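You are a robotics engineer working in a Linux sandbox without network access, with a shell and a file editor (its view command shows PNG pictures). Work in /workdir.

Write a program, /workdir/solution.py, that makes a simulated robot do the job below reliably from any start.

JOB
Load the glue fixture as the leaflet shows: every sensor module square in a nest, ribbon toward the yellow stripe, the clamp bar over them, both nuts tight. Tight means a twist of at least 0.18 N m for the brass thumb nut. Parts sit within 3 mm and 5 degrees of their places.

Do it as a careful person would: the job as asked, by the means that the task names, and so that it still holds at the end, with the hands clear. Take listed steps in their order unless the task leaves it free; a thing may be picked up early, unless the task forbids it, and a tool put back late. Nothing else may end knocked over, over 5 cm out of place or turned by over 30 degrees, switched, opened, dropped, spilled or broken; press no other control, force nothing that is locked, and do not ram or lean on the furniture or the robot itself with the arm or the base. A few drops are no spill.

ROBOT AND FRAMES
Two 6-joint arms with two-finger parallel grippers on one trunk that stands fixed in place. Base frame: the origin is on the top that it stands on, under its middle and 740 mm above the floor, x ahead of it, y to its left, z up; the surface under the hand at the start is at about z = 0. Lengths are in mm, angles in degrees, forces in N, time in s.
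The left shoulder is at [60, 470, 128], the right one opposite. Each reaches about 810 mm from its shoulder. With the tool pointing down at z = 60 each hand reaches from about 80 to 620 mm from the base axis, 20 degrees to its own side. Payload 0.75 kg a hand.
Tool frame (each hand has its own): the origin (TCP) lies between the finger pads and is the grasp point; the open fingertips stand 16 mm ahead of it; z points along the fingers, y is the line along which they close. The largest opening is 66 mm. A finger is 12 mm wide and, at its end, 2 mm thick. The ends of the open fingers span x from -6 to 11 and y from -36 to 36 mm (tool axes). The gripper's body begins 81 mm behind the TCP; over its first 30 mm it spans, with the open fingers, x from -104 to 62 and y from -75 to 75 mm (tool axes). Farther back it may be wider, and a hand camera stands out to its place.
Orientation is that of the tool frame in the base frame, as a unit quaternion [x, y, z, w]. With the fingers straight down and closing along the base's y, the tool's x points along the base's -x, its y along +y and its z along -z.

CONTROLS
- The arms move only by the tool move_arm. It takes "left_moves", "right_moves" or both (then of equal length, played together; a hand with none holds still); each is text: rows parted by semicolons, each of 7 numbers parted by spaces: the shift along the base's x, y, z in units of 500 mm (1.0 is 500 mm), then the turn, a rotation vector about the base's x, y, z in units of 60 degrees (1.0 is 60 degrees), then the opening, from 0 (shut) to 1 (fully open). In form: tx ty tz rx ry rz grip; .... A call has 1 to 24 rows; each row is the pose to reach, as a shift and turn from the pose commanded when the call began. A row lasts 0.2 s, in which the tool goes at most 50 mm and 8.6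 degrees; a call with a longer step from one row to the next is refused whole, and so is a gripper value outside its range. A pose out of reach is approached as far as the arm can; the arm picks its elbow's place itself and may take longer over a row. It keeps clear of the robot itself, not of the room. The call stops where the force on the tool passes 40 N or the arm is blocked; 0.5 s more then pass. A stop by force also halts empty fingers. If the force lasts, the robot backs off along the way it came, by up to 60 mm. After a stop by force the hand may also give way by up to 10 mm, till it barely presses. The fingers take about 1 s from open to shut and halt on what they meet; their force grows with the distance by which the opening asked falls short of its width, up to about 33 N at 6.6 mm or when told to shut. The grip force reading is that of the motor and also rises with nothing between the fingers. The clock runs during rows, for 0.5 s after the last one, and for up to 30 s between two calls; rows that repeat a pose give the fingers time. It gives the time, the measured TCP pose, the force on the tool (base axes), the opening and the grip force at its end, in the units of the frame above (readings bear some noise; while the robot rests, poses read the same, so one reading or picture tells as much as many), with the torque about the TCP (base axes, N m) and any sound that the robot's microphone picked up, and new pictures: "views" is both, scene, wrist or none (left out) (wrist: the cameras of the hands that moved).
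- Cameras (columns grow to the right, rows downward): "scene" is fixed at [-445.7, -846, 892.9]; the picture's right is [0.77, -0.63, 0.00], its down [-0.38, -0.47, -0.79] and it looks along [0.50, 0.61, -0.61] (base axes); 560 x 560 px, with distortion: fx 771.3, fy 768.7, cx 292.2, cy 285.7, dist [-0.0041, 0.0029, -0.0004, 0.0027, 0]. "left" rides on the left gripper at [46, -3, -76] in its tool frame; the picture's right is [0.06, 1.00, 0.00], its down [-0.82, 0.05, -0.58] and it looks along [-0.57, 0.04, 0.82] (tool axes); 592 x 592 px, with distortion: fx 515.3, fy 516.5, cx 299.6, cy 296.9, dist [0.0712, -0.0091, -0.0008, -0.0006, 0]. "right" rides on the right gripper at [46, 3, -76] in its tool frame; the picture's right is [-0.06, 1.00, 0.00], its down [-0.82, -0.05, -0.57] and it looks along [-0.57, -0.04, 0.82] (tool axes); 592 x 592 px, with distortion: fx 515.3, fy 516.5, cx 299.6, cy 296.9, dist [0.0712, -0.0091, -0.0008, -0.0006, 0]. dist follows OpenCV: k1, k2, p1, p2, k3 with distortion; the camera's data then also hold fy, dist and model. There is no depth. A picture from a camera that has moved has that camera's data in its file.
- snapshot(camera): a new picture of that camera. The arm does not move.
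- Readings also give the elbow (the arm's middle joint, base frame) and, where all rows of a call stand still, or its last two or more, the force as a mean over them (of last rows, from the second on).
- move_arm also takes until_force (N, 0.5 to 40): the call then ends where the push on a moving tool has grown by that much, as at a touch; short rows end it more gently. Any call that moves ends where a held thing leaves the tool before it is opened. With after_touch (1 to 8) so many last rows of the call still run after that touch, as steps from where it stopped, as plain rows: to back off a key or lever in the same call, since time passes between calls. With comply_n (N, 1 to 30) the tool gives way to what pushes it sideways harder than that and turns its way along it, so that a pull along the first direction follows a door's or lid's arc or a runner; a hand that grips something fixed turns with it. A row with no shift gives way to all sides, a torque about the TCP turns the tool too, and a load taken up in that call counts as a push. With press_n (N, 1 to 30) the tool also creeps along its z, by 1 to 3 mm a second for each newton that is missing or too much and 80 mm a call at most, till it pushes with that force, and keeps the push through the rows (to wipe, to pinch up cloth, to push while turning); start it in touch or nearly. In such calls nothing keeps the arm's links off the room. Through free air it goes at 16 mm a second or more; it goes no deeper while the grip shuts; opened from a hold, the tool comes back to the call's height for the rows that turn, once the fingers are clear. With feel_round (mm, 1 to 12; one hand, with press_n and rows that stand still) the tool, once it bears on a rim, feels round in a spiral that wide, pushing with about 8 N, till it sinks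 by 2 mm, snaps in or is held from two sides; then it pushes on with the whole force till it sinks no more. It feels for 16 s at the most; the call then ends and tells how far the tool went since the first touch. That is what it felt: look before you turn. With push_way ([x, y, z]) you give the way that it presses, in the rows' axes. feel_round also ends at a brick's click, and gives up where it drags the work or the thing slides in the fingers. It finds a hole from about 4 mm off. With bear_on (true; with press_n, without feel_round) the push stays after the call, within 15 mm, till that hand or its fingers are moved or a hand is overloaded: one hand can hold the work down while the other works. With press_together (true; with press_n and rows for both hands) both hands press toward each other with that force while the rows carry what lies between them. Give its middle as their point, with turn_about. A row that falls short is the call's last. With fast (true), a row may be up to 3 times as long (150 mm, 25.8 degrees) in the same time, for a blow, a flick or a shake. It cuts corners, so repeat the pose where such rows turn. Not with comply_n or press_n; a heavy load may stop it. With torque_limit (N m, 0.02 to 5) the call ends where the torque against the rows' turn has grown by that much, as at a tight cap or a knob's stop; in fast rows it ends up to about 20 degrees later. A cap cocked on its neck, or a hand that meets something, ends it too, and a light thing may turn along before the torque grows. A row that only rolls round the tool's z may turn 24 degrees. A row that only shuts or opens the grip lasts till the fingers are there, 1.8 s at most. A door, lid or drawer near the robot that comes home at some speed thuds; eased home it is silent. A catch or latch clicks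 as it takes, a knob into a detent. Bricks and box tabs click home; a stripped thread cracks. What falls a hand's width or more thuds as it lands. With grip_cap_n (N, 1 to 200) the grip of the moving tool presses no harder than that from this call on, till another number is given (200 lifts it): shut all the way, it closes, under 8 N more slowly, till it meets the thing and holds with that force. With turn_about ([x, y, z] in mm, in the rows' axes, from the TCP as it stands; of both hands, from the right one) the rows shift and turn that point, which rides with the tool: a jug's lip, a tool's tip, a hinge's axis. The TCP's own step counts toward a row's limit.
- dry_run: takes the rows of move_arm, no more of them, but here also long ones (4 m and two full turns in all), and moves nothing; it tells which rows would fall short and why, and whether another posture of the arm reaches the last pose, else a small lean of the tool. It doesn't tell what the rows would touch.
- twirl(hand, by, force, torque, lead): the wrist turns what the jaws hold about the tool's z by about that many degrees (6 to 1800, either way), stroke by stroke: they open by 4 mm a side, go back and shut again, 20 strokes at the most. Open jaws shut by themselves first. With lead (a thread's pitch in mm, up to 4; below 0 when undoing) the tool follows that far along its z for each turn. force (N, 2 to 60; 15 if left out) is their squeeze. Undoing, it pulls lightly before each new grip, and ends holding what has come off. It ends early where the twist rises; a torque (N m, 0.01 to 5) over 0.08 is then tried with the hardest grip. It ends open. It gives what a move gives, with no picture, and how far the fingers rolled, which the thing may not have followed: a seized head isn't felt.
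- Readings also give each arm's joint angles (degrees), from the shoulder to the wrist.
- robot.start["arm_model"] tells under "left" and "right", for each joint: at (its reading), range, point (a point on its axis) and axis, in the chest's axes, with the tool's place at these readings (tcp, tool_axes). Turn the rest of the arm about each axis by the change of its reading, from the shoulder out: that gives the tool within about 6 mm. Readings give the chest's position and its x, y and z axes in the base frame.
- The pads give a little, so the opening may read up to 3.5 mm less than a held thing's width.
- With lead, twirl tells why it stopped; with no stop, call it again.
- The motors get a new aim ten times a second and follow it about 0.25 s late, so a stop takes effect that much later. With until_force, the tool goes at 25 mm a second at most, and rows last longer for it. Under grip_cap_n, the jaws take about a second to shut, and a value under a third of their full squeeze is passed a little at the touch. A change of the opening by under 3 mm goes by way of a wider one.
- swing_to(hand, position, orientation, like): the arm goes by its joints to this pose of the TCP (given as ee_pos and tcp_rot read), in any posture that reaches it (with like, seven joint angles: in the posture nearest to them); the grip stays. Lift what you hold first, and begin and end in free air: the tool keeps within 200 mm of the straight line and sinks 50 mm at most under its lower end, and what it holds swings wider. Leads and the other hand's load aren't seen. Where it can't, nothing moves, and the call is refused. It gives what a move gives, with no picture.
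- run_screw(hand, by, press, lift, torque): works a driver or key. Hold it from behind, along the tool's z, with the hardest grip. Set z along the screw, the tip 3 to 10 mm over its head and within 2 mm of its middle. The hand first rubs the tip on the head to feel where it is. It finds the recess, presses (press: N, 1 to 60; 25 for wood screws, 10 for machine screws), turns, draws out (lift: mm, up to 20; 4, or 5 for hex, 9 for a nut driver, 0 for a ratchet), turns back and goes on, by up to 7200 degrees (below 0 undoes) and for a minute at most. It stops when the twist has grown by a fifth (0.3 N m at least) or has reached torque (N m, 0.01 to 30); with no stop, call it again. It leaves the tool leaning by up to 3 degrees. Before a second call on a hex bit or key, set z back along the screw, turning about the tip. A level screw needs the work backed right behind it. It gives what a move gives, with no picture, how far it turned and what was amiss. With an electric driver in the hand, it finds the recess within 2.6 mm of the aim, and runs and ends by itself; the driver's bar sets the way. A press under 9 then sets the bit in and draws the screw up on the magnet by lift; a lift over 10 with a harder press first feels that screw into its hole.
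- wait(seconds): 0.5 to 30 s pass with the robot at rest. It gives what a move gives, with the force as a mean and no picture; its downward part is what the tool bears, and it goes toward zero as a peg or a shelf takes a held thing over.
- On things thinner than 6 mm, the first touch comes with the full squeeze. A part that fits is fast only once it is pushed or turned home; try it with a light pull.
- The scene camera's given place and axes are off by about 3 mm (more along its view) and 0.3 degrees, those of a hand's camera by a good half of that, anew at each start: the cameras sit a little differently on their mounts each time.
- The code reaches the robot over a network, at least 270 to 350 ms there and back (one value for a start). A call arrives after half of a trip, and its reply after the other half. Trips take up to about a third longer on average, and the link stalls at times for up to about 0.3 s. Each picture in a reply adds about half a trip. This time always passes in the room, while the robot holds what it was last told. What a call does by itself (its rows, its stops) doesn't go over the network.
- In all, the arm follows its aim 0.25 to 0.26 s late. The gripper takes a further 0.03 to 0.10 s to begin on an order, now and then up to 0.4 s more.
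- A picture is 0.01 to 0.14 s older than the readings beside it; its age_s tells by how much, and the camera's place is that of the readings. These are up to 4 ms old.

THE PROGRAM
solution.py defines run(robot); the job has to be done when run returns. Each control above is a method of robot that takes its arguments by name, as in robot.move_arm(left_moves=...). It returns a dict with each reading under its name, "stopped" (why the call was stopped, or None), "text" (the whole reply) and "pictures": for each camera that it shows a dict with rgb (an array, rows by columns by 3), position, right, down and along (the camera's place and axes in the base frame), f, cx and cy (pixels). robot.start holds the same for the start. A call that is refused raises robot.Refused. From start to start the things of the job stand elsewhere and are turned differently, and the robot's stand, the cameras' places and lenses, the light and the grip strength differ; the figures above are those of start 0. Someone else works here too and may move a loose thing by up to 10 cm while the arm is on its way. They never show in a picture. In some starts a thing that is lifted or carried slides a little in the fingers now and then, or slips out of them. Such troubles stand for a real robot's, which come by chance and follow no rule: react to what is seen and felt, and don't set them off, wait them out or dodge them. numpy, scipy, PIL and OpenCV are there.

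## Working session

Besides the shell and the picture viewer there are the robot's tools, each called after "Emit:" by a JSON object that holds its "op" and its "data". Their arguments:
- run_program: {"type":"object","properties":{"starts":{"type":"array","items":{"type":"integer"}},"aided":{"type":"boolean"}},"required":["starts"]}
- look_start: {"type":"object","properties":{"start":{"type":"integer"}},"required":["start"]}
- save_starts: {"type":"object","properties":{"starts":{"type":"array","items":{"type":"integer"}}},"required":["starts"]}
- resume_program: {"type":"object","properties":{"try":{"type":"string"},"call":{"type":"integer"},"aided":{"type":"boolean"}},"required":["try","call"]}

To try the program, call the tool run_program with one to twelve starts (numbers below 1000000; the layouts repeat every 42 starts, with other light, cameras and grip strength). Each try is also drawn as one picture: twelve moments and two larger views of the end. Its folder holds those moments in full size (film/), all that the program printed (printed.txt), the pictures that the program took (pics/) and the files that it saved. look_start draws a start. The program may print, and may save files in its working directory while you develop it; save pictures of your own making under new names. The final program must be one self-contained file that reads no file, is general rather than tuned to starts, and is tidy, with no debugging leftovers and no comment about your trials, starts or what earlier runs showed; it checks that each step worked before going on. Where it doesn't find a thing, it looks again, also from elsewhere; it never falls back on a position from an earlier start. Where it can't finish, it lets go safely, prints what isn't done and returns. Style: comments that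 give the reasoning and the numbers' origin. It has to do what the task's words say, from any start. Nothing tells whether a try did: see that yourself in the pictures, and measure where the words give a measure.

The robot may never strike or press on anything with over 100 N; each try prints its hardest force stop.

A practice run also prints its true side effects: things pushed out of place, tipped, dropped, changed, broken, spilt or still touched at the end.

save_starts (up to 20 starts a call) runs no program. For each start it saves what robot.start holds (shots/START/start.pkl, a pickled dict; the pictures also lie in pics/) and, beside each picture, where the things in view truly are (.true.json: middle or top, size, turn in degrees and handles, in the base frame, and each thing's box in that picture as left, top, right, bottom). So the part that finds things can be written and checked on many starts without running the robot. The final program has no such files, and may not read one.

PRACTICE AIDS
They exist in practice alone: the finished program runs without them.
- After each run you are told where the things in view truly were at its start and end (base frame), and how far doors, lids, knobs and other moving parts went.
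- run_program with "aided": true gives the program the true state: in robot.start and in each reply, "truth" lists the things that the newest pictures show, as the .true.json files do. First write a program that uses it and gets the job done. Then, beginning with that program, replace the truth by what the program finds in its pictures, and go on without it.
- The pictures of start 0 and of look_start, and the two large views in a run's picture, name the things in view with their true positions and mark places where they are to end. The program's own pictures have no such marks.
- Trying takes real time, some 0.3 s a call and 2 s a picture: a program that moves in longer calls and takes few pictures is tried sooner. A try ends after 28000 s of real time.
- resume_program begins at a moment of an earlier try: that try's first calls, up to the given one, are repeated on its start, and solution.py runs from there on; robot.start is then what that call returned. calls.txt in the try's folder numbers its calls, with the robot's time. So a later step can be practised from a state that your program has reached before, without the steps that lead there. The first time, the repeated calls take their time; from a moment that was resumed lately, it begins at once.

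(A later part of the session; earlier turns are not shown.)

View /workdir/runs/045_start225/film.png

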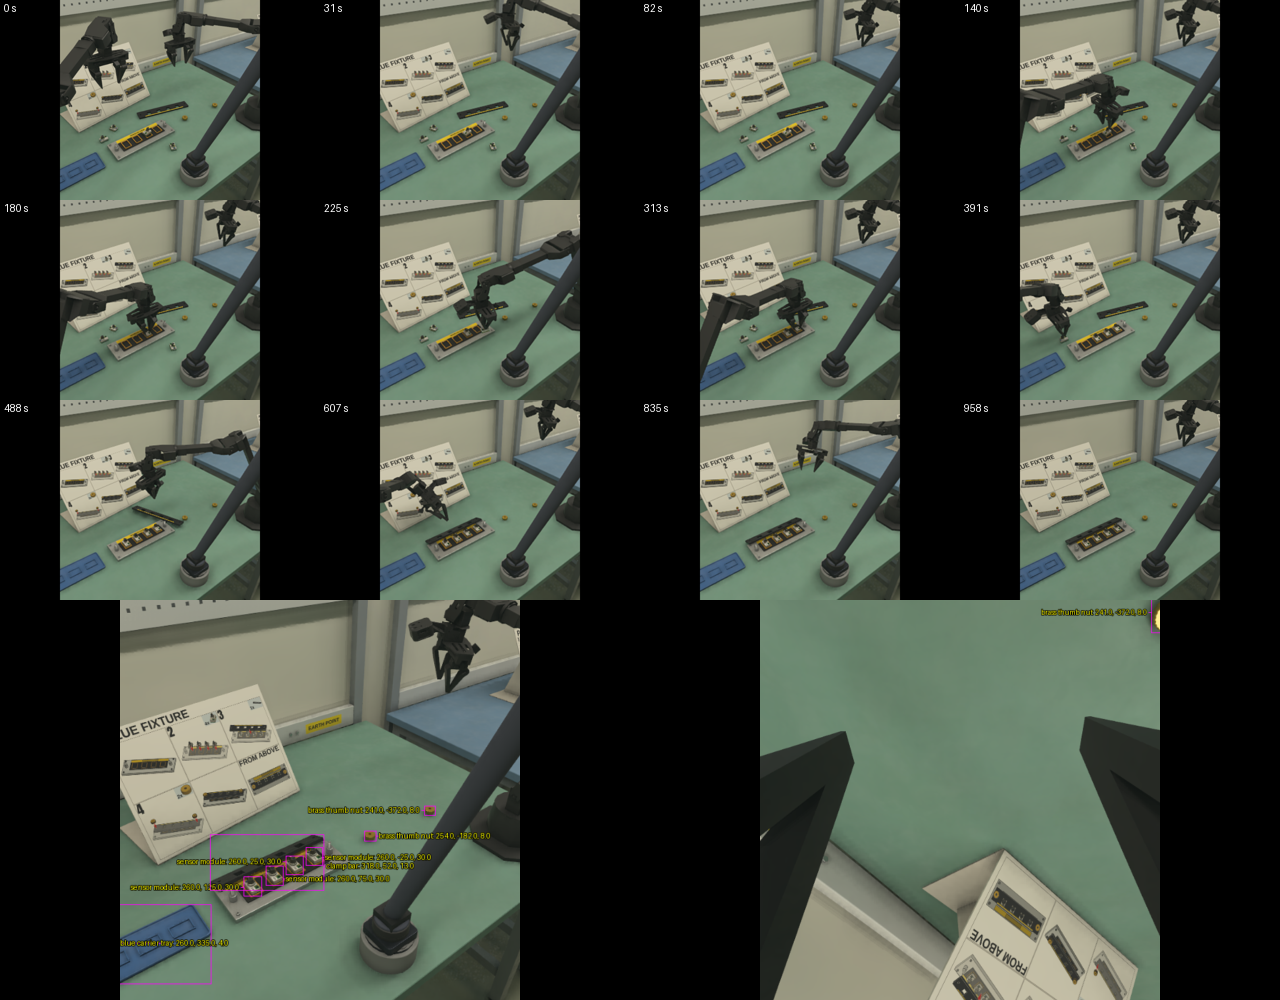

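View /workdir/runs/045_start226/film.png

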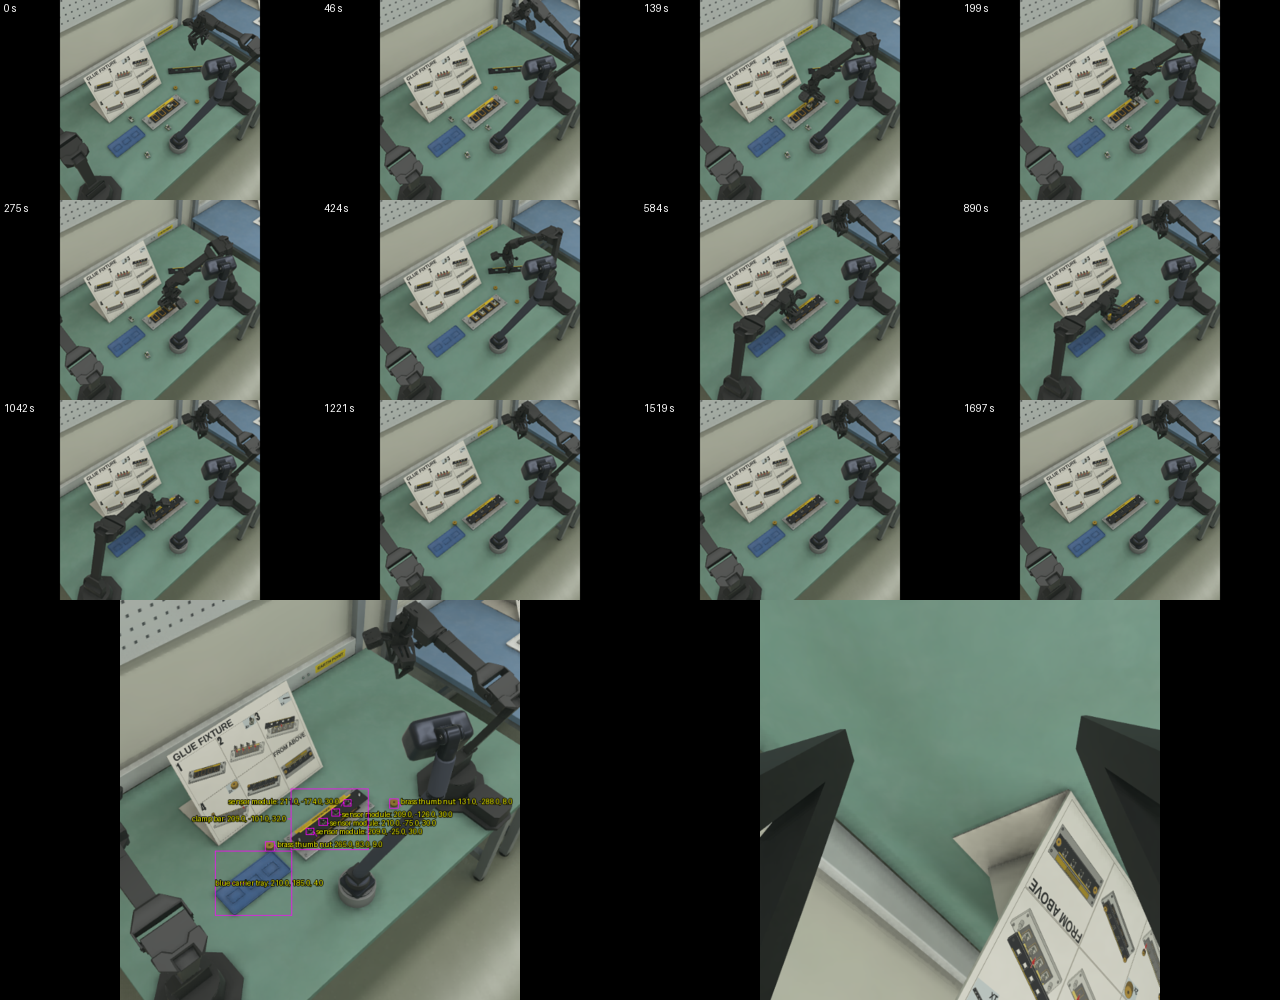

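View /workdir/runs/045_start230/film.png

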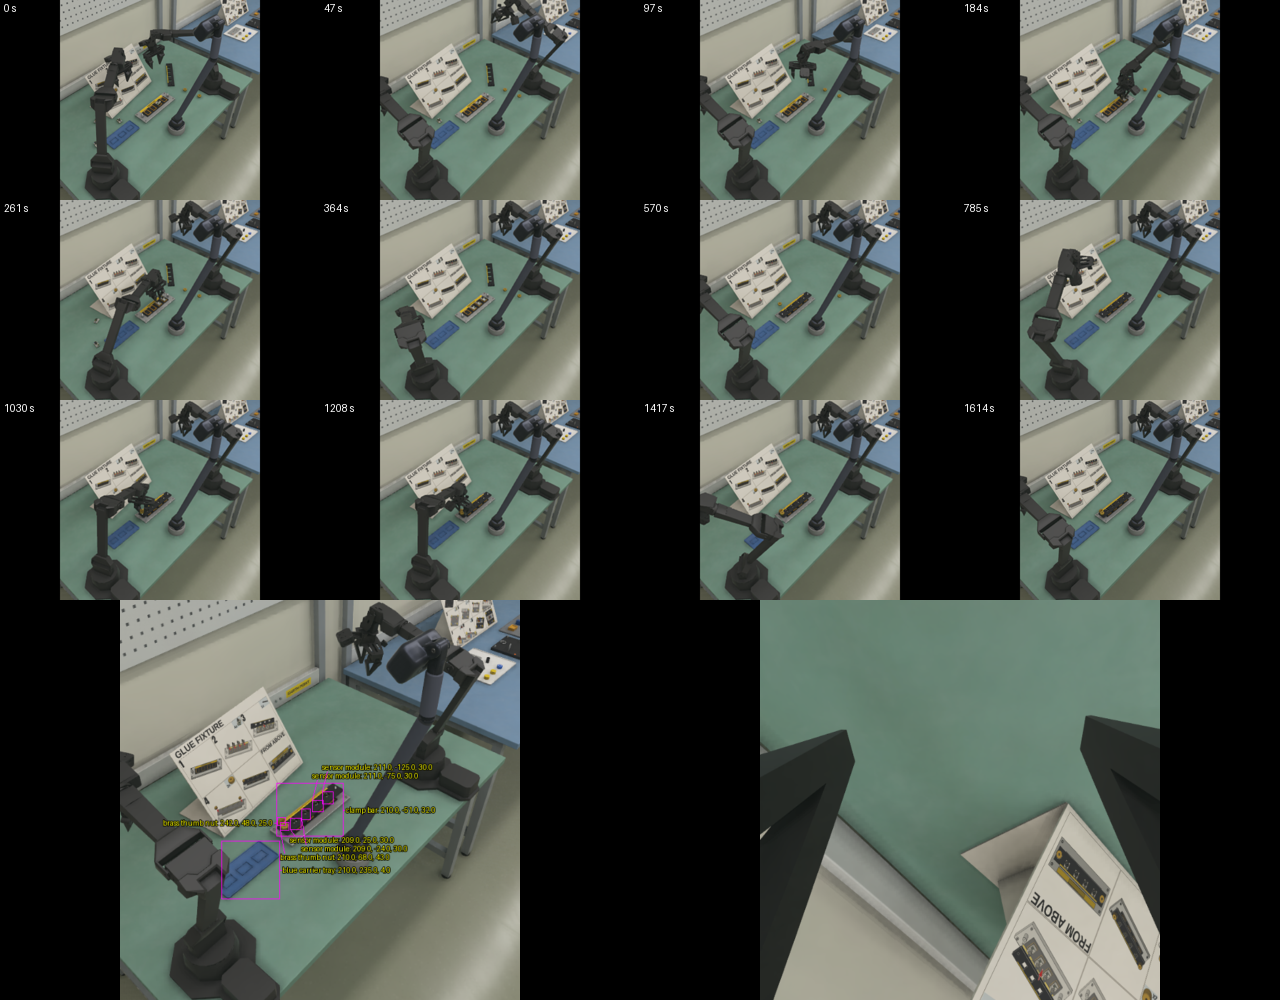

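```bash
cd /workdir && cat src/70_handling.py
```

```text
# ---------------------------------------------------------------- handling parts
# Twists in N m as the wrist reads them: its own friction adds about 0.03 to the 0.18 asked, and its noise as much.
RUNS_FREE, TIGHT, AMPLY_TIGHT = 0.12, 0.21, 0.32


def around_shoulder(arm, bearing, radius, height, roll, lean):
    """Joint angles for a tool pose in the arm's own polar terms; a bearing of 90 points to the other arm."""
    T = flat(SHOULDER[0], SHOULDER[1] * arm.side, 0, -arm.side * bearing) @ pose((radius, 0, height), (0, -lean, 0))
    return inverse(arm.side, T @ DOWN @ flat(0, 0, 0, -arm.side * roll))


def misfit(kind, T, goal):
    """How far a part at pose T is off its goal: sideways at its worst end, and in height at its highest end."""
    away = inv(goal) @ T
    ends = np.array({MODULE: box(-17, 17, -11, 11, 0, 0), BAR: [(0, y, 0) for y in STUD_YS], NUT: [(0, 0, 0)]}[kind])
    shifts = apply(away, ends) - ends
    return np.hypot(*shifts[:, :2].T).max(), shifts[:, 2].max()


class Worker:
    """The skills: going, looking, picking up and putting down. One arm works while the other is parked."""

    def __init__(self, robot):
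        self.robot = robot
        self.arms = [Arm(robot, name) for name in ("left", "right")]
        self.scene = Scene(self.arms)
        self.planner = Planner(self.scene)

    def aloft(self, arm, T):
        """A tool pose raised to the height at which this arm's load is carried."""
        return raised(T, carry_height(arm.load and arm.load.kind))

    def rise(self, arm):
        if (self.aloft(arm, arm.tool) - arm.tool)[2, 3] > 8:
            arm.move(self.aloft(arm, arm.tool), pace=0.5)

    def park(self, arm):
        q = around_shoulder(arm, 0, 280, 300, -60, 10)
        if np.abs(q - arm.joints).max() > 12:
            self.rise(arm)
            arm.follow(self.planner.route(arm, forward(arm.side, q)))

    def travel(self, arm, T):
        self.park(self.arms[1 - self.arms.index(arm)])
        self.rise(arm)
        arm.follow(self.planner.route(arm, self.aloft(arm, T)))

    def look(self, arm):
        """Takes a picture, and measures by it how the load sits in the fingers and where the hand is."""
        view = arm.look()
        arm.check_load()
        view.load_seen = arm.load is not None and self.measure_load(view)
        view.located = self.scene.locate_hand(view)
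        return view

    def look_at(self, point, distance, roll=0):
        """A view of a point from above by the hand that gets there most easily, or None."""
        options = [(*self.planner.viewpoint(arm, point, distance, roll), arm) for arm in self.arms]
        cost, T, arm = min(options, key=lambda option: option[0])
        if np.isfinite(cost):
            arm.opening = FULL_OPENING
            self.travel(arm, T)
            return self.look(arm)

    def measure_load(self, view):
        load, arm = view.arm.load, view.arm
        # The pads fix the part across them; it may slide along them and swing about the line between them.
        axes = np.abs(load.T[:3, :3].T)
        spread = np.r_[axes @ (5, 0.7, 3), axes @ (1.5, 8, 1.5)]
        passes = [(1.5, [0]), (5, [0, 10, -10]), (5, [20, -20, 30, -30])]
        for rough, swings in passes if load.kind is BAR else passes[:2]:
            guesses = [arm.tool @ pose((0, 0, 12), (0, swing, 0)) @ pose((0, 0, -12)) @ load.T for swing in swings]
            seen = self.scene.measure(view, load.kind, guesses, spread, [load], rough)
            if seen.share > (0.8 if load.kind is NUT else 0.5):
                load.T = arm.mount @ seen.T
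                return True
        return False

    def see_load(self, arm):
        view = self.look(arm)
        if not view.load_seen:
            raise Trouble(f"the {arm.load.kind.name} does not sit in the fingers as it should")
        return view

    def sight(self, view, part):
        """Measures a part anew from close by. If it is no longer as planned for, it is sought and the plan dropped."""
        if part.kind is NUT and self.scene.on_stud(part.T):
            return  # the stud tells its place, and the fingers will tell whether it is there
        askew = tilt_of(part.T) > 6
        seen = self.scene.fit_part(view, part.kind, part.T, [part], part.kind is NUT or askew)
        if seen is None and self.scene.upset:
            middle = (part.corners.min(0) + part.corners.max(0)) / 2
            T = flat(*middle[:2], part.corners[:, 2].min(), yaw_of(part.T))
            seen = self.scene.fit_fallen(view, part.kind, T, [part])
        if seen is None:
            self.scene.lose(part)
            self.scene.detect(view, part.kind)
            raise Trouble(f"the {part.kind.name} is not where it was")
        away = inv(part.T) @ seen.T
        # A nut's tilt shows poorly from straight above, and on the table it cannot rest at less than 37 degrees.
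        flat_down = tilt_of(seen.T) < (18 if part.kind is NUT else 6) and not self.scene.on_fixture(seen.place)
        part.T, part.worth = level(seen.T) if flat_down else seen.T, seen.worth
        if norm(away[:2, 3]) > 25 or norm(turn_of(away)) > 20:
            raise Trouble(f"the {part.kind.name} lies otherwise than it seemed")

    def approach(self, arm, part, grasp):
        """Brings the open fingers down on either side of a part, measuring it twice on the way."""
        arm.opening = FULL_OPENING
        self.travel(arm, backed(part.T @ grasp.T, max(part.top + 40, CARRY)))
        self.sight(self.look(arm), part)
        strain, arm.opening = self.planner.access(arm, part, part.T, grasp)
        if not np.isfinite(strain):
            arm.opening = FULL_OPENING
            raise Trouble(f"there is no room to grip the {part.kind.name} that way")
        arm.move(backed(part.T @ grasp.T, part.top + 9), pace=0.6)
        self.sight(self.look(arm), part)
        arm.move(backed(part.T @ grasp.T, part.top + 4), pace=2 * SLOW)
        arm.settle(part.T @ grasp.T)

    def grip(self, arm, part, least, most):
        arm.set_opening(0)
        if arm.width < EMPTY:
            self.scene.lose(part)
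            self.scene.upset = True
        # The pads give, so the opening reads up to 3.5 mm less than the width.
        if not least - 4 < arm.width < most + 1.5:
            raise Trouble(f"the fingers did not shut on the {part.kind.name} as they should")

    def take(self, arm, part, width, spare=0):
        self.grip(arm, part, width, width + spare)
        self.scene.things.remove(part)
        held = inv(arm.tool) @ part.T
        if spare and part.kind is MODULE and arm.width < width + 2.5:  # the pads have squared it
            axis = held[:3, np.abs(held[1, :2]).argmax()]
            squaring = Rotation.align_vectors([(0, np.sign(axis[1]), 0)], [axis])[0]
            held[:3, :3] = squaring.as_matrix() @ held[:3, :3]
        held[1, 3] = 0  # the fingers have centred it
        arm.load, arm.gripped = Thing(part.kind, held), arm.width

    def pick(self, arm, part, grasp):
        self.approach(arm, part, grasp)
        self.take(arm, part, grasp.width)
        arm.move(moved(arm.tool, z=12), pace=0.3)
        self.see_load(arm)

    def fetch(self, part):
        """Brings a part that no proper grip reaches to a free spot, held any way."""
        cost, arm, grasp = self.planner.rough_grip(part, part.T)
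        if not np.isfinite(cost):
            view = self.look_at(part.place, 130 + part.kind.radius)  # from afar it may only have seemed so
            if view:
                self.sight(view, part)
            raise Trouble(f"no hand can get at the {part.kind.name}")
        self.planner.failures.append((arm, part.T @ grasp.T))
        self.approach(arm, part, grasp)
        self.take(arm, part, grasp.width, 15)
        self.put_aside(arm)

    def release(self, arm):
        """Opens by a few mm a side, the push taken away first. Returns the part as it is believed to lie."""
        part = Thing(arm.load.kind, arm.tool @ arm.load.T)
        arm.relax()
        arm.load = None
        arm.set_opening(arm.width + 12)
        self.scene.things.append(part)
        return part

    def let_go(self, arm):
        part = self.release(arm)
        arm.move(backed(arm.tool, part.top + 6), pace=0.4)
        return part

    def touch_down(self, arm, tool, depth, step):
        """Lowers the load below a tool pose till something bears it and the hand stops following, and lets go."""
        for below in range(0, depth, step):
            arm.move(moved(tool, z=-below), touching=True, pace=SLOW)
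            if arm.tool[2, 3] - tool[2, 3] + below > step - 0.5:
                break
        return self.let_go(arm)

    def set_down(self, arm, T):
        """Puts the load on the table at pose T."""
        self.travel(arm, T @ inv(arm.load.T))
        self.look(arm)
        arm.move(moved(T @ inv(arm.load.T), z=14), pace=0.6)
        self.look(arm)
        tool = T @ inv(arm.load.T)
        arm.move(moved(tool, z=5), pace=SLOW)
        part = self.touch_down(arm, tool, 15, 3)
        part.T = level(part.T) if tilt_of(part.T) < 45 else part.T
        self.sight(self.look(arm), part)

    def put_aside(self, arm):
        T = self.planner.resting_place(arm)
        if T is None:
            raise Trouble(f"there is no free spot for the {arm.load.kind.name}")
        self.set_down(arm, T)

    def off_slot(self, arm, slot):
        """Looks, and tells how far the load is off a pose in the fixture's frame: sideways and in height."""
        if not self.see_load(arm).located:
            raise Trouble("the fixture does not show as it should")
        return misfit(arm.load.kind, arm.tool @ arm.load.T, self.scene.fixture.T @ slot)

    def tool_for(self, arm, slot, height=0.0):
        return self.scene.fixture.T @ moved(slot, z=height) @ inv(arm.load.T)

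    def align(self, arm, slot, height, within):
        """Holds the load this high over its slot, correcting by the camera till it is `within` so many mm of it."""
        arm.move(self.tool_for(arm, slot, height + 9), pace=0.5)
        self.off_slot(arm, slot)
        arm.move(self.tool_for(arm, slot, height + 4), pace=SLOW)
        for _ in range(4):
            arm.settle(self.tool_for(arm, slot, height))
            sideways, above = self.off_slot(arm, slot)
            if sideways < within:
                break
        return above

    def lower(self, arm, slot, above, home):
        """Lowers the load, pressing no more than 7 mm of the arm's give (some 10 N), and tells whether it got home."""
        stuck = 0
        while stuck < 4:
            step = min(above - home + 4, 7) - (arm.tool[2, 3] - arm.aim[2, 3])
            if step > 0.5:
                arm.move(moved(arm.aim, z=-step), touching=True, pace=SLOW)
            before, (sideways, above) = above, self.off_slot(arm, slot)
            beside = arm.load.kind is NUT and sideways > 1.6  # with the stud in its bore it reads up to 1.2 mm
            if above < home and before < home + 4 and not beside:
                return True
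            if above > before - 1.5 or beside:  # it rests on an edge, and the camera tells which way it has to slide
                stuck += 1
                arm.nudge(self.tool_for(arm, slot), touching=True)
        return False

    def insert(self, arm, slot):
        """Lowers the load into its slot; a nut only over its stud's tip, which enters 2.5 mm before the thread."""
        kind = arm.load.kind
        entry = (RIM_TOP if kind is MODULE else STUD_TOP) - slot[2, 3]  # the height from which the slot guides it
        self.travel(arm, self.tool_for(arm, slot, entry + 22))
        if kind is BAR:  # it comes from higher up, where it hides the fixture
            self.see_load(arm)
            if tilt_of(arm.tool @ arm.load.T) > 4:  # levelled on the way down, its low end would catch on a stud
                arm.move(self.aloft(arm, self.tool_for(arm, slot)), pace=0.4)
                self.see_load(arm)
            arm.move(self.tool_for(arm, slot, entry + 22), pace=0.5)
        self.off_slot(arm, slot)
        for _ in range(3):
            # Tips that hold a module too low come down on the rim first; it then drops the last bit when let go.
            early = entry - apply(inv(arm.load.T), (TIP_X, 0, TIP_Z))[2]
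            within, home = {MODULE: (1.0, np.clip(early + 1.2, 2.2, 3.8)), BAR: (0.6, 2.2),
                            NUT: (0.5, entry - 0.8)}[kind]
            if self.lower(arm, slot, self.align(arm, slot, entry + 2.5, within), home):
                return
            arm.move(moved(arm.tool, z=20), pace=0.3)
            if kind is NUT and tilt_of(arm.load.T @ DOWN) > 5:
                break  # it has swung in the fingers, and would wobble when spun
            arm.move(self.tool_for(arm, slot, entry + 22), pace=0.3)
        raise Trouble(f"the {kind.name} does not go in")

    def start_thread(self, arm):
        """Turns the nut in the fingers onto the thread with a light push, as far as the wrist goes, and lets go."""
        arm.move(moved(arm.aim, z=-3), touching=True, pace=SLOW)
        arm.roll(max(self.planner.stroke(arm)[1] - arm.twist, 3), 10, torque_limit=0.12)
        return self.release(arm)

    def regrip(self, arm, nut, slot, turn):
        """Grips a started nut, the hand centred anew and wound back if need be. Tells how much of the turn is free."""
        if arm.opening == 0:
            arm.relax()
        arm.set_opening(NUT_WIDTH + 24)  # the hand may have rolled 6 mm aside
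        low, high = self.planner.stroke(arm)
        if arm.twist > max(high - turn, low) + 1:
            # The hand may sink by 6 mm as it rolls, and a tip that caught on the bar would drag the hand round it.
            arm.move(raised(arm.tool, slot[2, 3] + 12), pace=2 * SLOW)
            arm.roll(low - arm.twist)
        # With the tips 6 mm over the bar, the pads span the nut's disc all the way down.
        x, y, z = (self.scene.fixture.T @ slot)[:3, 3]
        for _ in range(3):
            arm.settle(flat(x, y, z + 6 + TIP_Z, yaw_of(arm.tool @ DOWN)) @ DOWN)
            if abs(tips_of(arm.tool)[2] - z - 6) < 3:
                break
        self.grip(arm, nut, NUT_WIDTH, NUT_WIDTH)
        return min(turn, high - arm.twist)

    def wring(self, arm, nut, slot):
        """Tightens a nut in small steps, and returns the greatest twist read (the mean of two steps, for the noise).

        Slipping pads bite anew every 30 degrees, but the hand rolls off meanwhile, so each grip serves for one bite.
        """
        greatest = 0
        for _ in range(6):
            self.regrip(arm, nut, slot, 33)
            twists = [0]
            for _ in range(11):
                arm.roll(3, 2)
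                twists.append(arm.torque)
                greatest = max(greatest, np.mean(twists[-2:]))
                if greatest > AMPLY_TIGHT:
                    return greatest
            if greatest < RUNS_FREE:
                break
        return greatest

    def run_down(self, arm, nut, slot):
        """Runs a started nut down its 6 turns and tightens it. So soft an arm has to be centred anew at each stroke."""
        low, high = self.planner.stroke(arm)
        for _ in range(int(8 * 360 / max(high - low, 30)) + 1):
            resisted = arm.roll(self.regrip(arm, nut, slot, 360), 10, torque_limit=0.08)
            twist = self.wring(arm, nut, slot) if resisted else 0
            if twist > RUNS_FREE:
                arm.relax()
                arm.set_opening(NUT_WIDTH + 24)
                return twist
        raise Trouble("the thumb nut does not come tight")
```

```bash
cd /workdir && cat src/50_scene.py
```

```text
# ---------------------------------------------------------------- what lies where


class Thing:
    """A thing at pose T. `worth` tells how good a sight that rests on; `placed`, that it is where it belongs."""

    def __init__(self, kind, T, worth=0.0):
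        self.kind, self.T, self.worth, self.placed = kind, T, worth, False

    @property
    def place(self):
        return self.T[:3, 3]

    @property
    def corners(self):
        return apply(self.T, self.kind.shape.corners)

    @property
    def top(self):
        return self.corners[:, 2].max()


class Calibration:
    """A Kalman filter for both arms' joint offsets and the fixture's x, y and yaw, fed with sights of the fixture.

    The offsets drift with the posture and the load, so the newest sight rules where the hand is working.
    """

    def __init__(self, arms, fixture):
        self.arms, self.fixture = arms, fixture
        self.covariance = np.diag(np.r_[np.full(12, 2.0), 100, 100, 20] ** 2)
        self.postures = {}

    def update(self, view, seen):
        arm, k = view.arm, 6 * self.arms.index(view.arm)
        own = slice(k, k + 6)
        travel = norm((view.read - self.postures.get(arm, view.read))[:5])
        self.postures[arm] = view.read
        self.covariance[own, own] += np.eye(6) * (0.06 ** 2 + (0.004 * travel) ** 2)
        prior = np.r_[self.arms[0].offsets, self.arms[1].offsets, self.fixture.place[:2], yaw_of(self.fixture.T)]
        noise = seen.covariance + np.diag(np.repeat((0.15, 0.05), 3) ** 2)

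        def miss(x):
            away = inv(view.camera_at(x[own]) @ seen.T) @ flat(x[12], x[13], 0, x[14])
            return np.r_[away[:3, 3], turn_of(away)]

        x = prior
        for _ in range(3):
            H = np.stack([miss(x + d) - miss(x) for d in 0.01 * np.eye(15)], 1) / 0.01
            gain = self.covariance @ H.T @ np.linalg.inv(H @ self.covariance @ H.T + noise)
            x = prior - gain @ (miss(x) + H @ (prior - x))
        self.covariance -= gain @ H @ self.covariance
        self.arms[0].offsets, self.arms[1].offsets, self.fixture.T = x[:6], x[6:12], flat(x[12], x[13], 0, x[14])


# A fit counts as a sight of the thing from this share and number of outline points on. Look-alikes (a nest's rim,
# the trunk's foot, a bar that is matched one window off) stay below.
CONVINCING = {FIXTURE: (0.6, 120), MODULE: (0.5, 25), BAR: (0.62, 100), NUT: (0.8, 18)}
# How a dropped part may come to lie, as turns from upright; a fit finds its way from 15 degrees off.
TIPS = {MODULE: [*((s * a, 0, 0) for a in (90, 115, 140) for s in (1, -1)),
                 *((0, a, 0) for a in (90, -90, 135, -135, 180))],
        NUT: [(0, a, 0) for a in (37, 90)],
        BAR: [(a, b, 0) for a in (0, 9, -9) for b in (0, 22, -22, 45, -45)]}


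def convincing(kind, seen, expected=False):
    """Where the thing is known to have been, no look-alike is to be feared and less will do."""
    return seen.share > CONVINCING[kind][0] * (0.8 if expected else 1) and seen.count >= CONVINCING[kind][1]


class Scene:
    """What is known of the bench: the fixture, the leaflet, the tray and the parts that are not in a hand."""

    def __init__(self, arms):
        self.arms, self.things = arms, [Thing(STAND, np.eye(4))]
        self.fixture = self.calibration = None
        self.lost = []  # where parts that have gone missing were last known to be
        self.upset = False  # whether a part has fallen, so that parts may lie any way up

    def all(self, kind):
        return [thing for thing in self.things if thing.kind is kind]

    def loose(self, kind):
        return [thing for thing in self.all(kind) if not thing.placed]

    def lose(self, part):
        self.things.remove(part)
        self.lost.append(part.place)

    def on_fixture(self, point):
        x, y, _ = apply(inv(self.fixture.T), point)
        return abs(x) < 44 and abs(y) < 134

    def over_fixture(self, part):
        """Whether any of a part lies over the fixture's plate."""
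        return any(self.on_fixture(point) for point in part.corners)

    def stud_tips(self):
        """The poses of a nut that has just been set on either stud."""
        return [self.fixture.T @ flat(0, y, STUD_TOP - 2.5) for y in STUD_YS]

    def on_stud(self, T):
        """Whether a nut at pose T has its bore over a stud."""
        x, y, z = apply(inv(self.fixture.T), T[:3, 3])
        return min(np.hypot(x, y - stud) for stud in STUD_YS) < 3 and COLLAR_TOP < z < STUD_TOP

    def behind(self, view, leave_out=()):
        """The fingers, their load and the known things near the line of sight, as shapes in the camera."""
        eye, load = inv(view.camera), view.arm.load
        shapes = [(thing.kind.shape, eye @ thing.T) for thing in self.things
                  if thing not in leave_out and thing.kind is not STAND and view.inside(view.pixels(thing.place), -900)]
        if load and load not in leave_out:
            shapes.append((load.kind.shape, inv(view.arm.mount) @ load.T))
        return shapes + [view.fingers]

    def measure(self, view, kind, guesses, spread, leave_out=(), rough=6.0):
        """The best fit from these poses, which may be `rough` mm off."""
        guesses = [inv(view.camera) @ T for T in guesses]
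        distance = norm(guesses[0][:3, 3])
        if kind is NUT and shows_top(guesses[0]):
            fits = [fit_teeth(view, T, rough + 1.5) for T in guesses]
        else:
            picture, others = view.hues() if kind in (BAR, NUT) else view, self.behind(view, leave_out)
            reaches = np.geomspace(np.clip(rough * view.f / distance, 5, 24), 2, 6).round().astype(int)
            fits = [fit(picture, kind.shape, T, others, spread=spread, reaches=reaches) for T in guesses]
        return max(fits, key=lambda seen: seen.worth)

    def find_fixture(self, views):
        """Finds the fixture in views whose cameras may still be some centimetres off, and calibrates the arms by it."""
        sights = [(view, self.measure(view, FIXTURE, [T], (30, 30, 30, 10, 10, 10), [self.fixture], 12))
                  for view in views for T in FIXTURE.spot([view], most=1, least=0.04)]
        for view, seen in sorted(sights, key=lambda sight: -sight[1].count):
            if seen.share > 0.75 and seen.count > 300:
                if self.fixture is None:
                    self.fixture = Thing(FIXTURE, level(view.camera @ seen.T))
                    self.calibration = Calibration(self.arms, self.fixture)
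                    self.things.append(self.fixture)
                if abs(yaw_of(inv(self.fixture.T) @ view.camera @ seen.T)) < 20:
                    self.calibrate(view, seen)

    def calibrate(self, view, seen):
        before = self.fixture.T
        self.calibration.update(view, seen)
        for thing in self.things:
            if thing.placed:
                thing.T = self.fixture.T @ inv(before) @ thing.T

    def locate_hand(self, view):
        """Sets the arm's offsets by the fixture, and tells whether this view shows enough of it."""
        seen = self.measure(view, FIXTURE, [self.fixture.T], (8, 8, 8, 3, 3, 3), [self.fixture], 4)
        if seen.share < 0.75:  # it may have caught on the wrong edges
            guesses = [moved(self.fixture.T, *shift) for shift in np.vstack([5 * np.eye(3), -5 * np.eye(3)])]
            wider = self.measure(view, FIXTURE, guesses, (8, 8, 8, 3, 3, 3), [self.fixture], 6)
            seen = wider if wider.share > seen.share + 0.05 else seen
        if convincing(FIXTURE, seen):
            self.calibrate(view, seen)
        return convincing(FIXTURE, seen)

    def find_bystanders(self, views):
        """The leaflet and the tray only have to be kept clear of, so their rough places will do."""
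        for kind in (LEAFLET, TRAY):
            for T in kind.spot(views, most=1, least=0.3):
                self.things = [thing for thing in self.things if thing.kind is not kind] + [Thing(kind, T)]

    def sight_line(self, view, point, things):
        """Where the line of sight to a point meets one of these things, or None."""
        eye = inv(view.camera)
        ray = unit(apply(eye, [point]))
        depth = cast([(thing.kind.shape, eye @ thing.T) for thing in things], ray)[0][0]
        return apply(view.camera, depth * ray[0]) if np.isfinite(depth) else None

    def fit_part(self, view, kind, T, leave_out, expected=False):
        """The part that lies near pose T as this view shows it, or None."""
        for U in (inv(view.camera) @ T, inv(view.camera) @ T @ OVER):
            if kind is NUT and self.upset and shows_top(U, 0.8):  # such a look tells which of its faces is up
                T = view.camera @ (U @ OVER if fit_teeth(view, U, 7.5).shows_boss else U)
        guesses, tilt = [T], 10 if self.over_fixture(Thing(kind, T)) or tilt_of(T) > 5 else 2
        if kind is MODULE and tilt_of(T) < 25:
            # From afar a module is little more than a grey box, so its ribbon's end is told by trying both.
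            (_, share, best), *others = match(view, kind, T, [(0, 0, 0)])
            if share < 0.4:
                return None
            guesses = [best, next(U for *_, U in others if abs(yaw_of(inv(U) @ best)) > 120)]
        spread = (20, 20, 5, tilt, tilt, 0.01 if kind is NUT else 20)
        seen = self.measure(view, kind, guesses, spread, leave_out, 3 if kind is MODULE else 6)
        seen = self.measure(view, kind, [view.camera @ seen.T], spread, leave_out, 2)
        if convincing(kind, seen, expected) and tilt_of(inv(T) @ view.camera @ seen.T) < 8 + 1.5 * tilt:
            return Thing(kind, view.camera @ seen.T, seen.worth)

    def fit_fallen(self, view, kind, T, leave_out):
        """As fit_part, for a part that may lie any way."""
        if kind is BAR:
            # It may lie on something, and be spotted a window or two off.
            rise = 20 * (view.camera - T)[:3, 3] / (view.camera - T)[2, 3]
            guesses = [moved(kind.lying(T, tip), *(k * rise)) for tip in TIPS[kind] for k in (0, 1)]
            for _ in range(2):
                T = view.camera @ self.measure(view, kind, guesses, (20, 20, 15, 10, 20, 20), leave_out, 10).T
                guesses = [T @ flat(0, along) for along in range(-100, 101, 25)]
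            return self.fit_part(view, kind, T, leave_out, True)
        upright = self.fit_part(view, kind, T, leave_out, kind is NUT)
        best = sorted((match(view, kind, T, [tip])[0] for tip in TIPS[kind]), key=lambda entry: -entry[0])
        best = [(share, U) for _, share, U in best[:5] if share > 0.4]
        if kind is NUT:  # on the stripe its colour tells nothing, but from close by its teeth do
            tipped = [kind.lying(T @ flat(0, 0, 0, yaw), tip) for tip in TIPS[kind] for yaw in range(0, 360, 30)]
            tipped = [U for U in tipped if shows_top(inv(view.camera) @ U, 0.6)]
            best += [(1, view.camera @ self.measure(view, kind, tipped, (20, 20, 5, 10, 10, 0.01)).T)] if tipped else []
        parts = [(share, self.fit_part(view, kind, U, leave_out)) for share, U in best]
        # Of so many guesses one fits by chance, so it has to clearly beat the plain one, or be right in its colours.
        parts = [(share * part.worth, part) for share, part in parts
                 if part and part.worth > (1.15 * upright.worth if upright else 4.5 if share < 0.9 else 2.5)]
        return max(parts, key=lambda entry: entry[0], default=(0, upright))[1]

    def candidates(self, view, kind):
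        """Poses where the view may show such a part, leaving out those printed on the leaflet."""
        eye, fixed = view.camera[:3, 3], [thing for thing in self.things if thing.placed or thing is self.fixture]
        for T in kind.spot([view], 20):
            top = T[:3, 3] + (0, 0, kind.top)
            if self.sight_line(view, top, self.all(LEAFLET) + self.all(STAND)) is None:
                # The pattern was sought at table height; along the same line of sight it may lie on something.
                ground = self.sight_line(view, top, fixed)
                yield T if ground is None else moved(T, *((eye - top) * ground[2] / (eye - top)[2]))

    def detect(self, view, kind, fallen=False):
        """Adds the loose parts of this kind that the view shows, or betters the places of those already known."""
        looks = FALLEN if fallen and kind is MODULE else [kind]
        for T in [T for look in looks for T in list(self.candidates(view, look))[:3 if kind is BAR else 6]]:
            same = self.at(kind, T)
            if any(thing.placed or fallen for thing in same):
                continue
            part = (self.fit_fallen if fallen else self.fit_part)(view, kind, T, same)
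            if part and kind is NUT:  # its distance is poorly seen, so one in line with a stud counts as standing on it
                sight = unit(apply(part.T, (0, 0, 10)) - view.camera[:3, 3])
                part.T = next((U for U in self.stud_tips() if norm(np.cross(sight, U[:3, 3] - part.place)) < 6), part.T)
            same = self.at(kind, part.T) if part else []
            if part and all(part.worth > thing.worth and not thing.placed for thing in same):
                self.things = [thing for thing in self.things if thing not in same] + [part]

    def at(self, kind, T):
        """The known parts that a part at pose T would be the same as: two of them cannot lie that close."""
        return [thing for thing in self.all(kind) if norm((thing.place - T[:3, 3])[:2]) < min(kind.radius + 8, 90)]

    def gaps(self, balls, leave_out=(), limit=30.0):
        """The distance from these balls to each thing, less the doubt about its place or the robot's own margin."""
        doubt = {LEAFLET: 12, TRAY: 2, STAND: 10}
        return np.array([limit] + [thing.kind.shape.gap(thing.T, balls, limit + doubt.get(thing.kind, 0))
                                   - doubt.get(thing.kind, 0) for thing in self.things if thing not in leave_out])
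```

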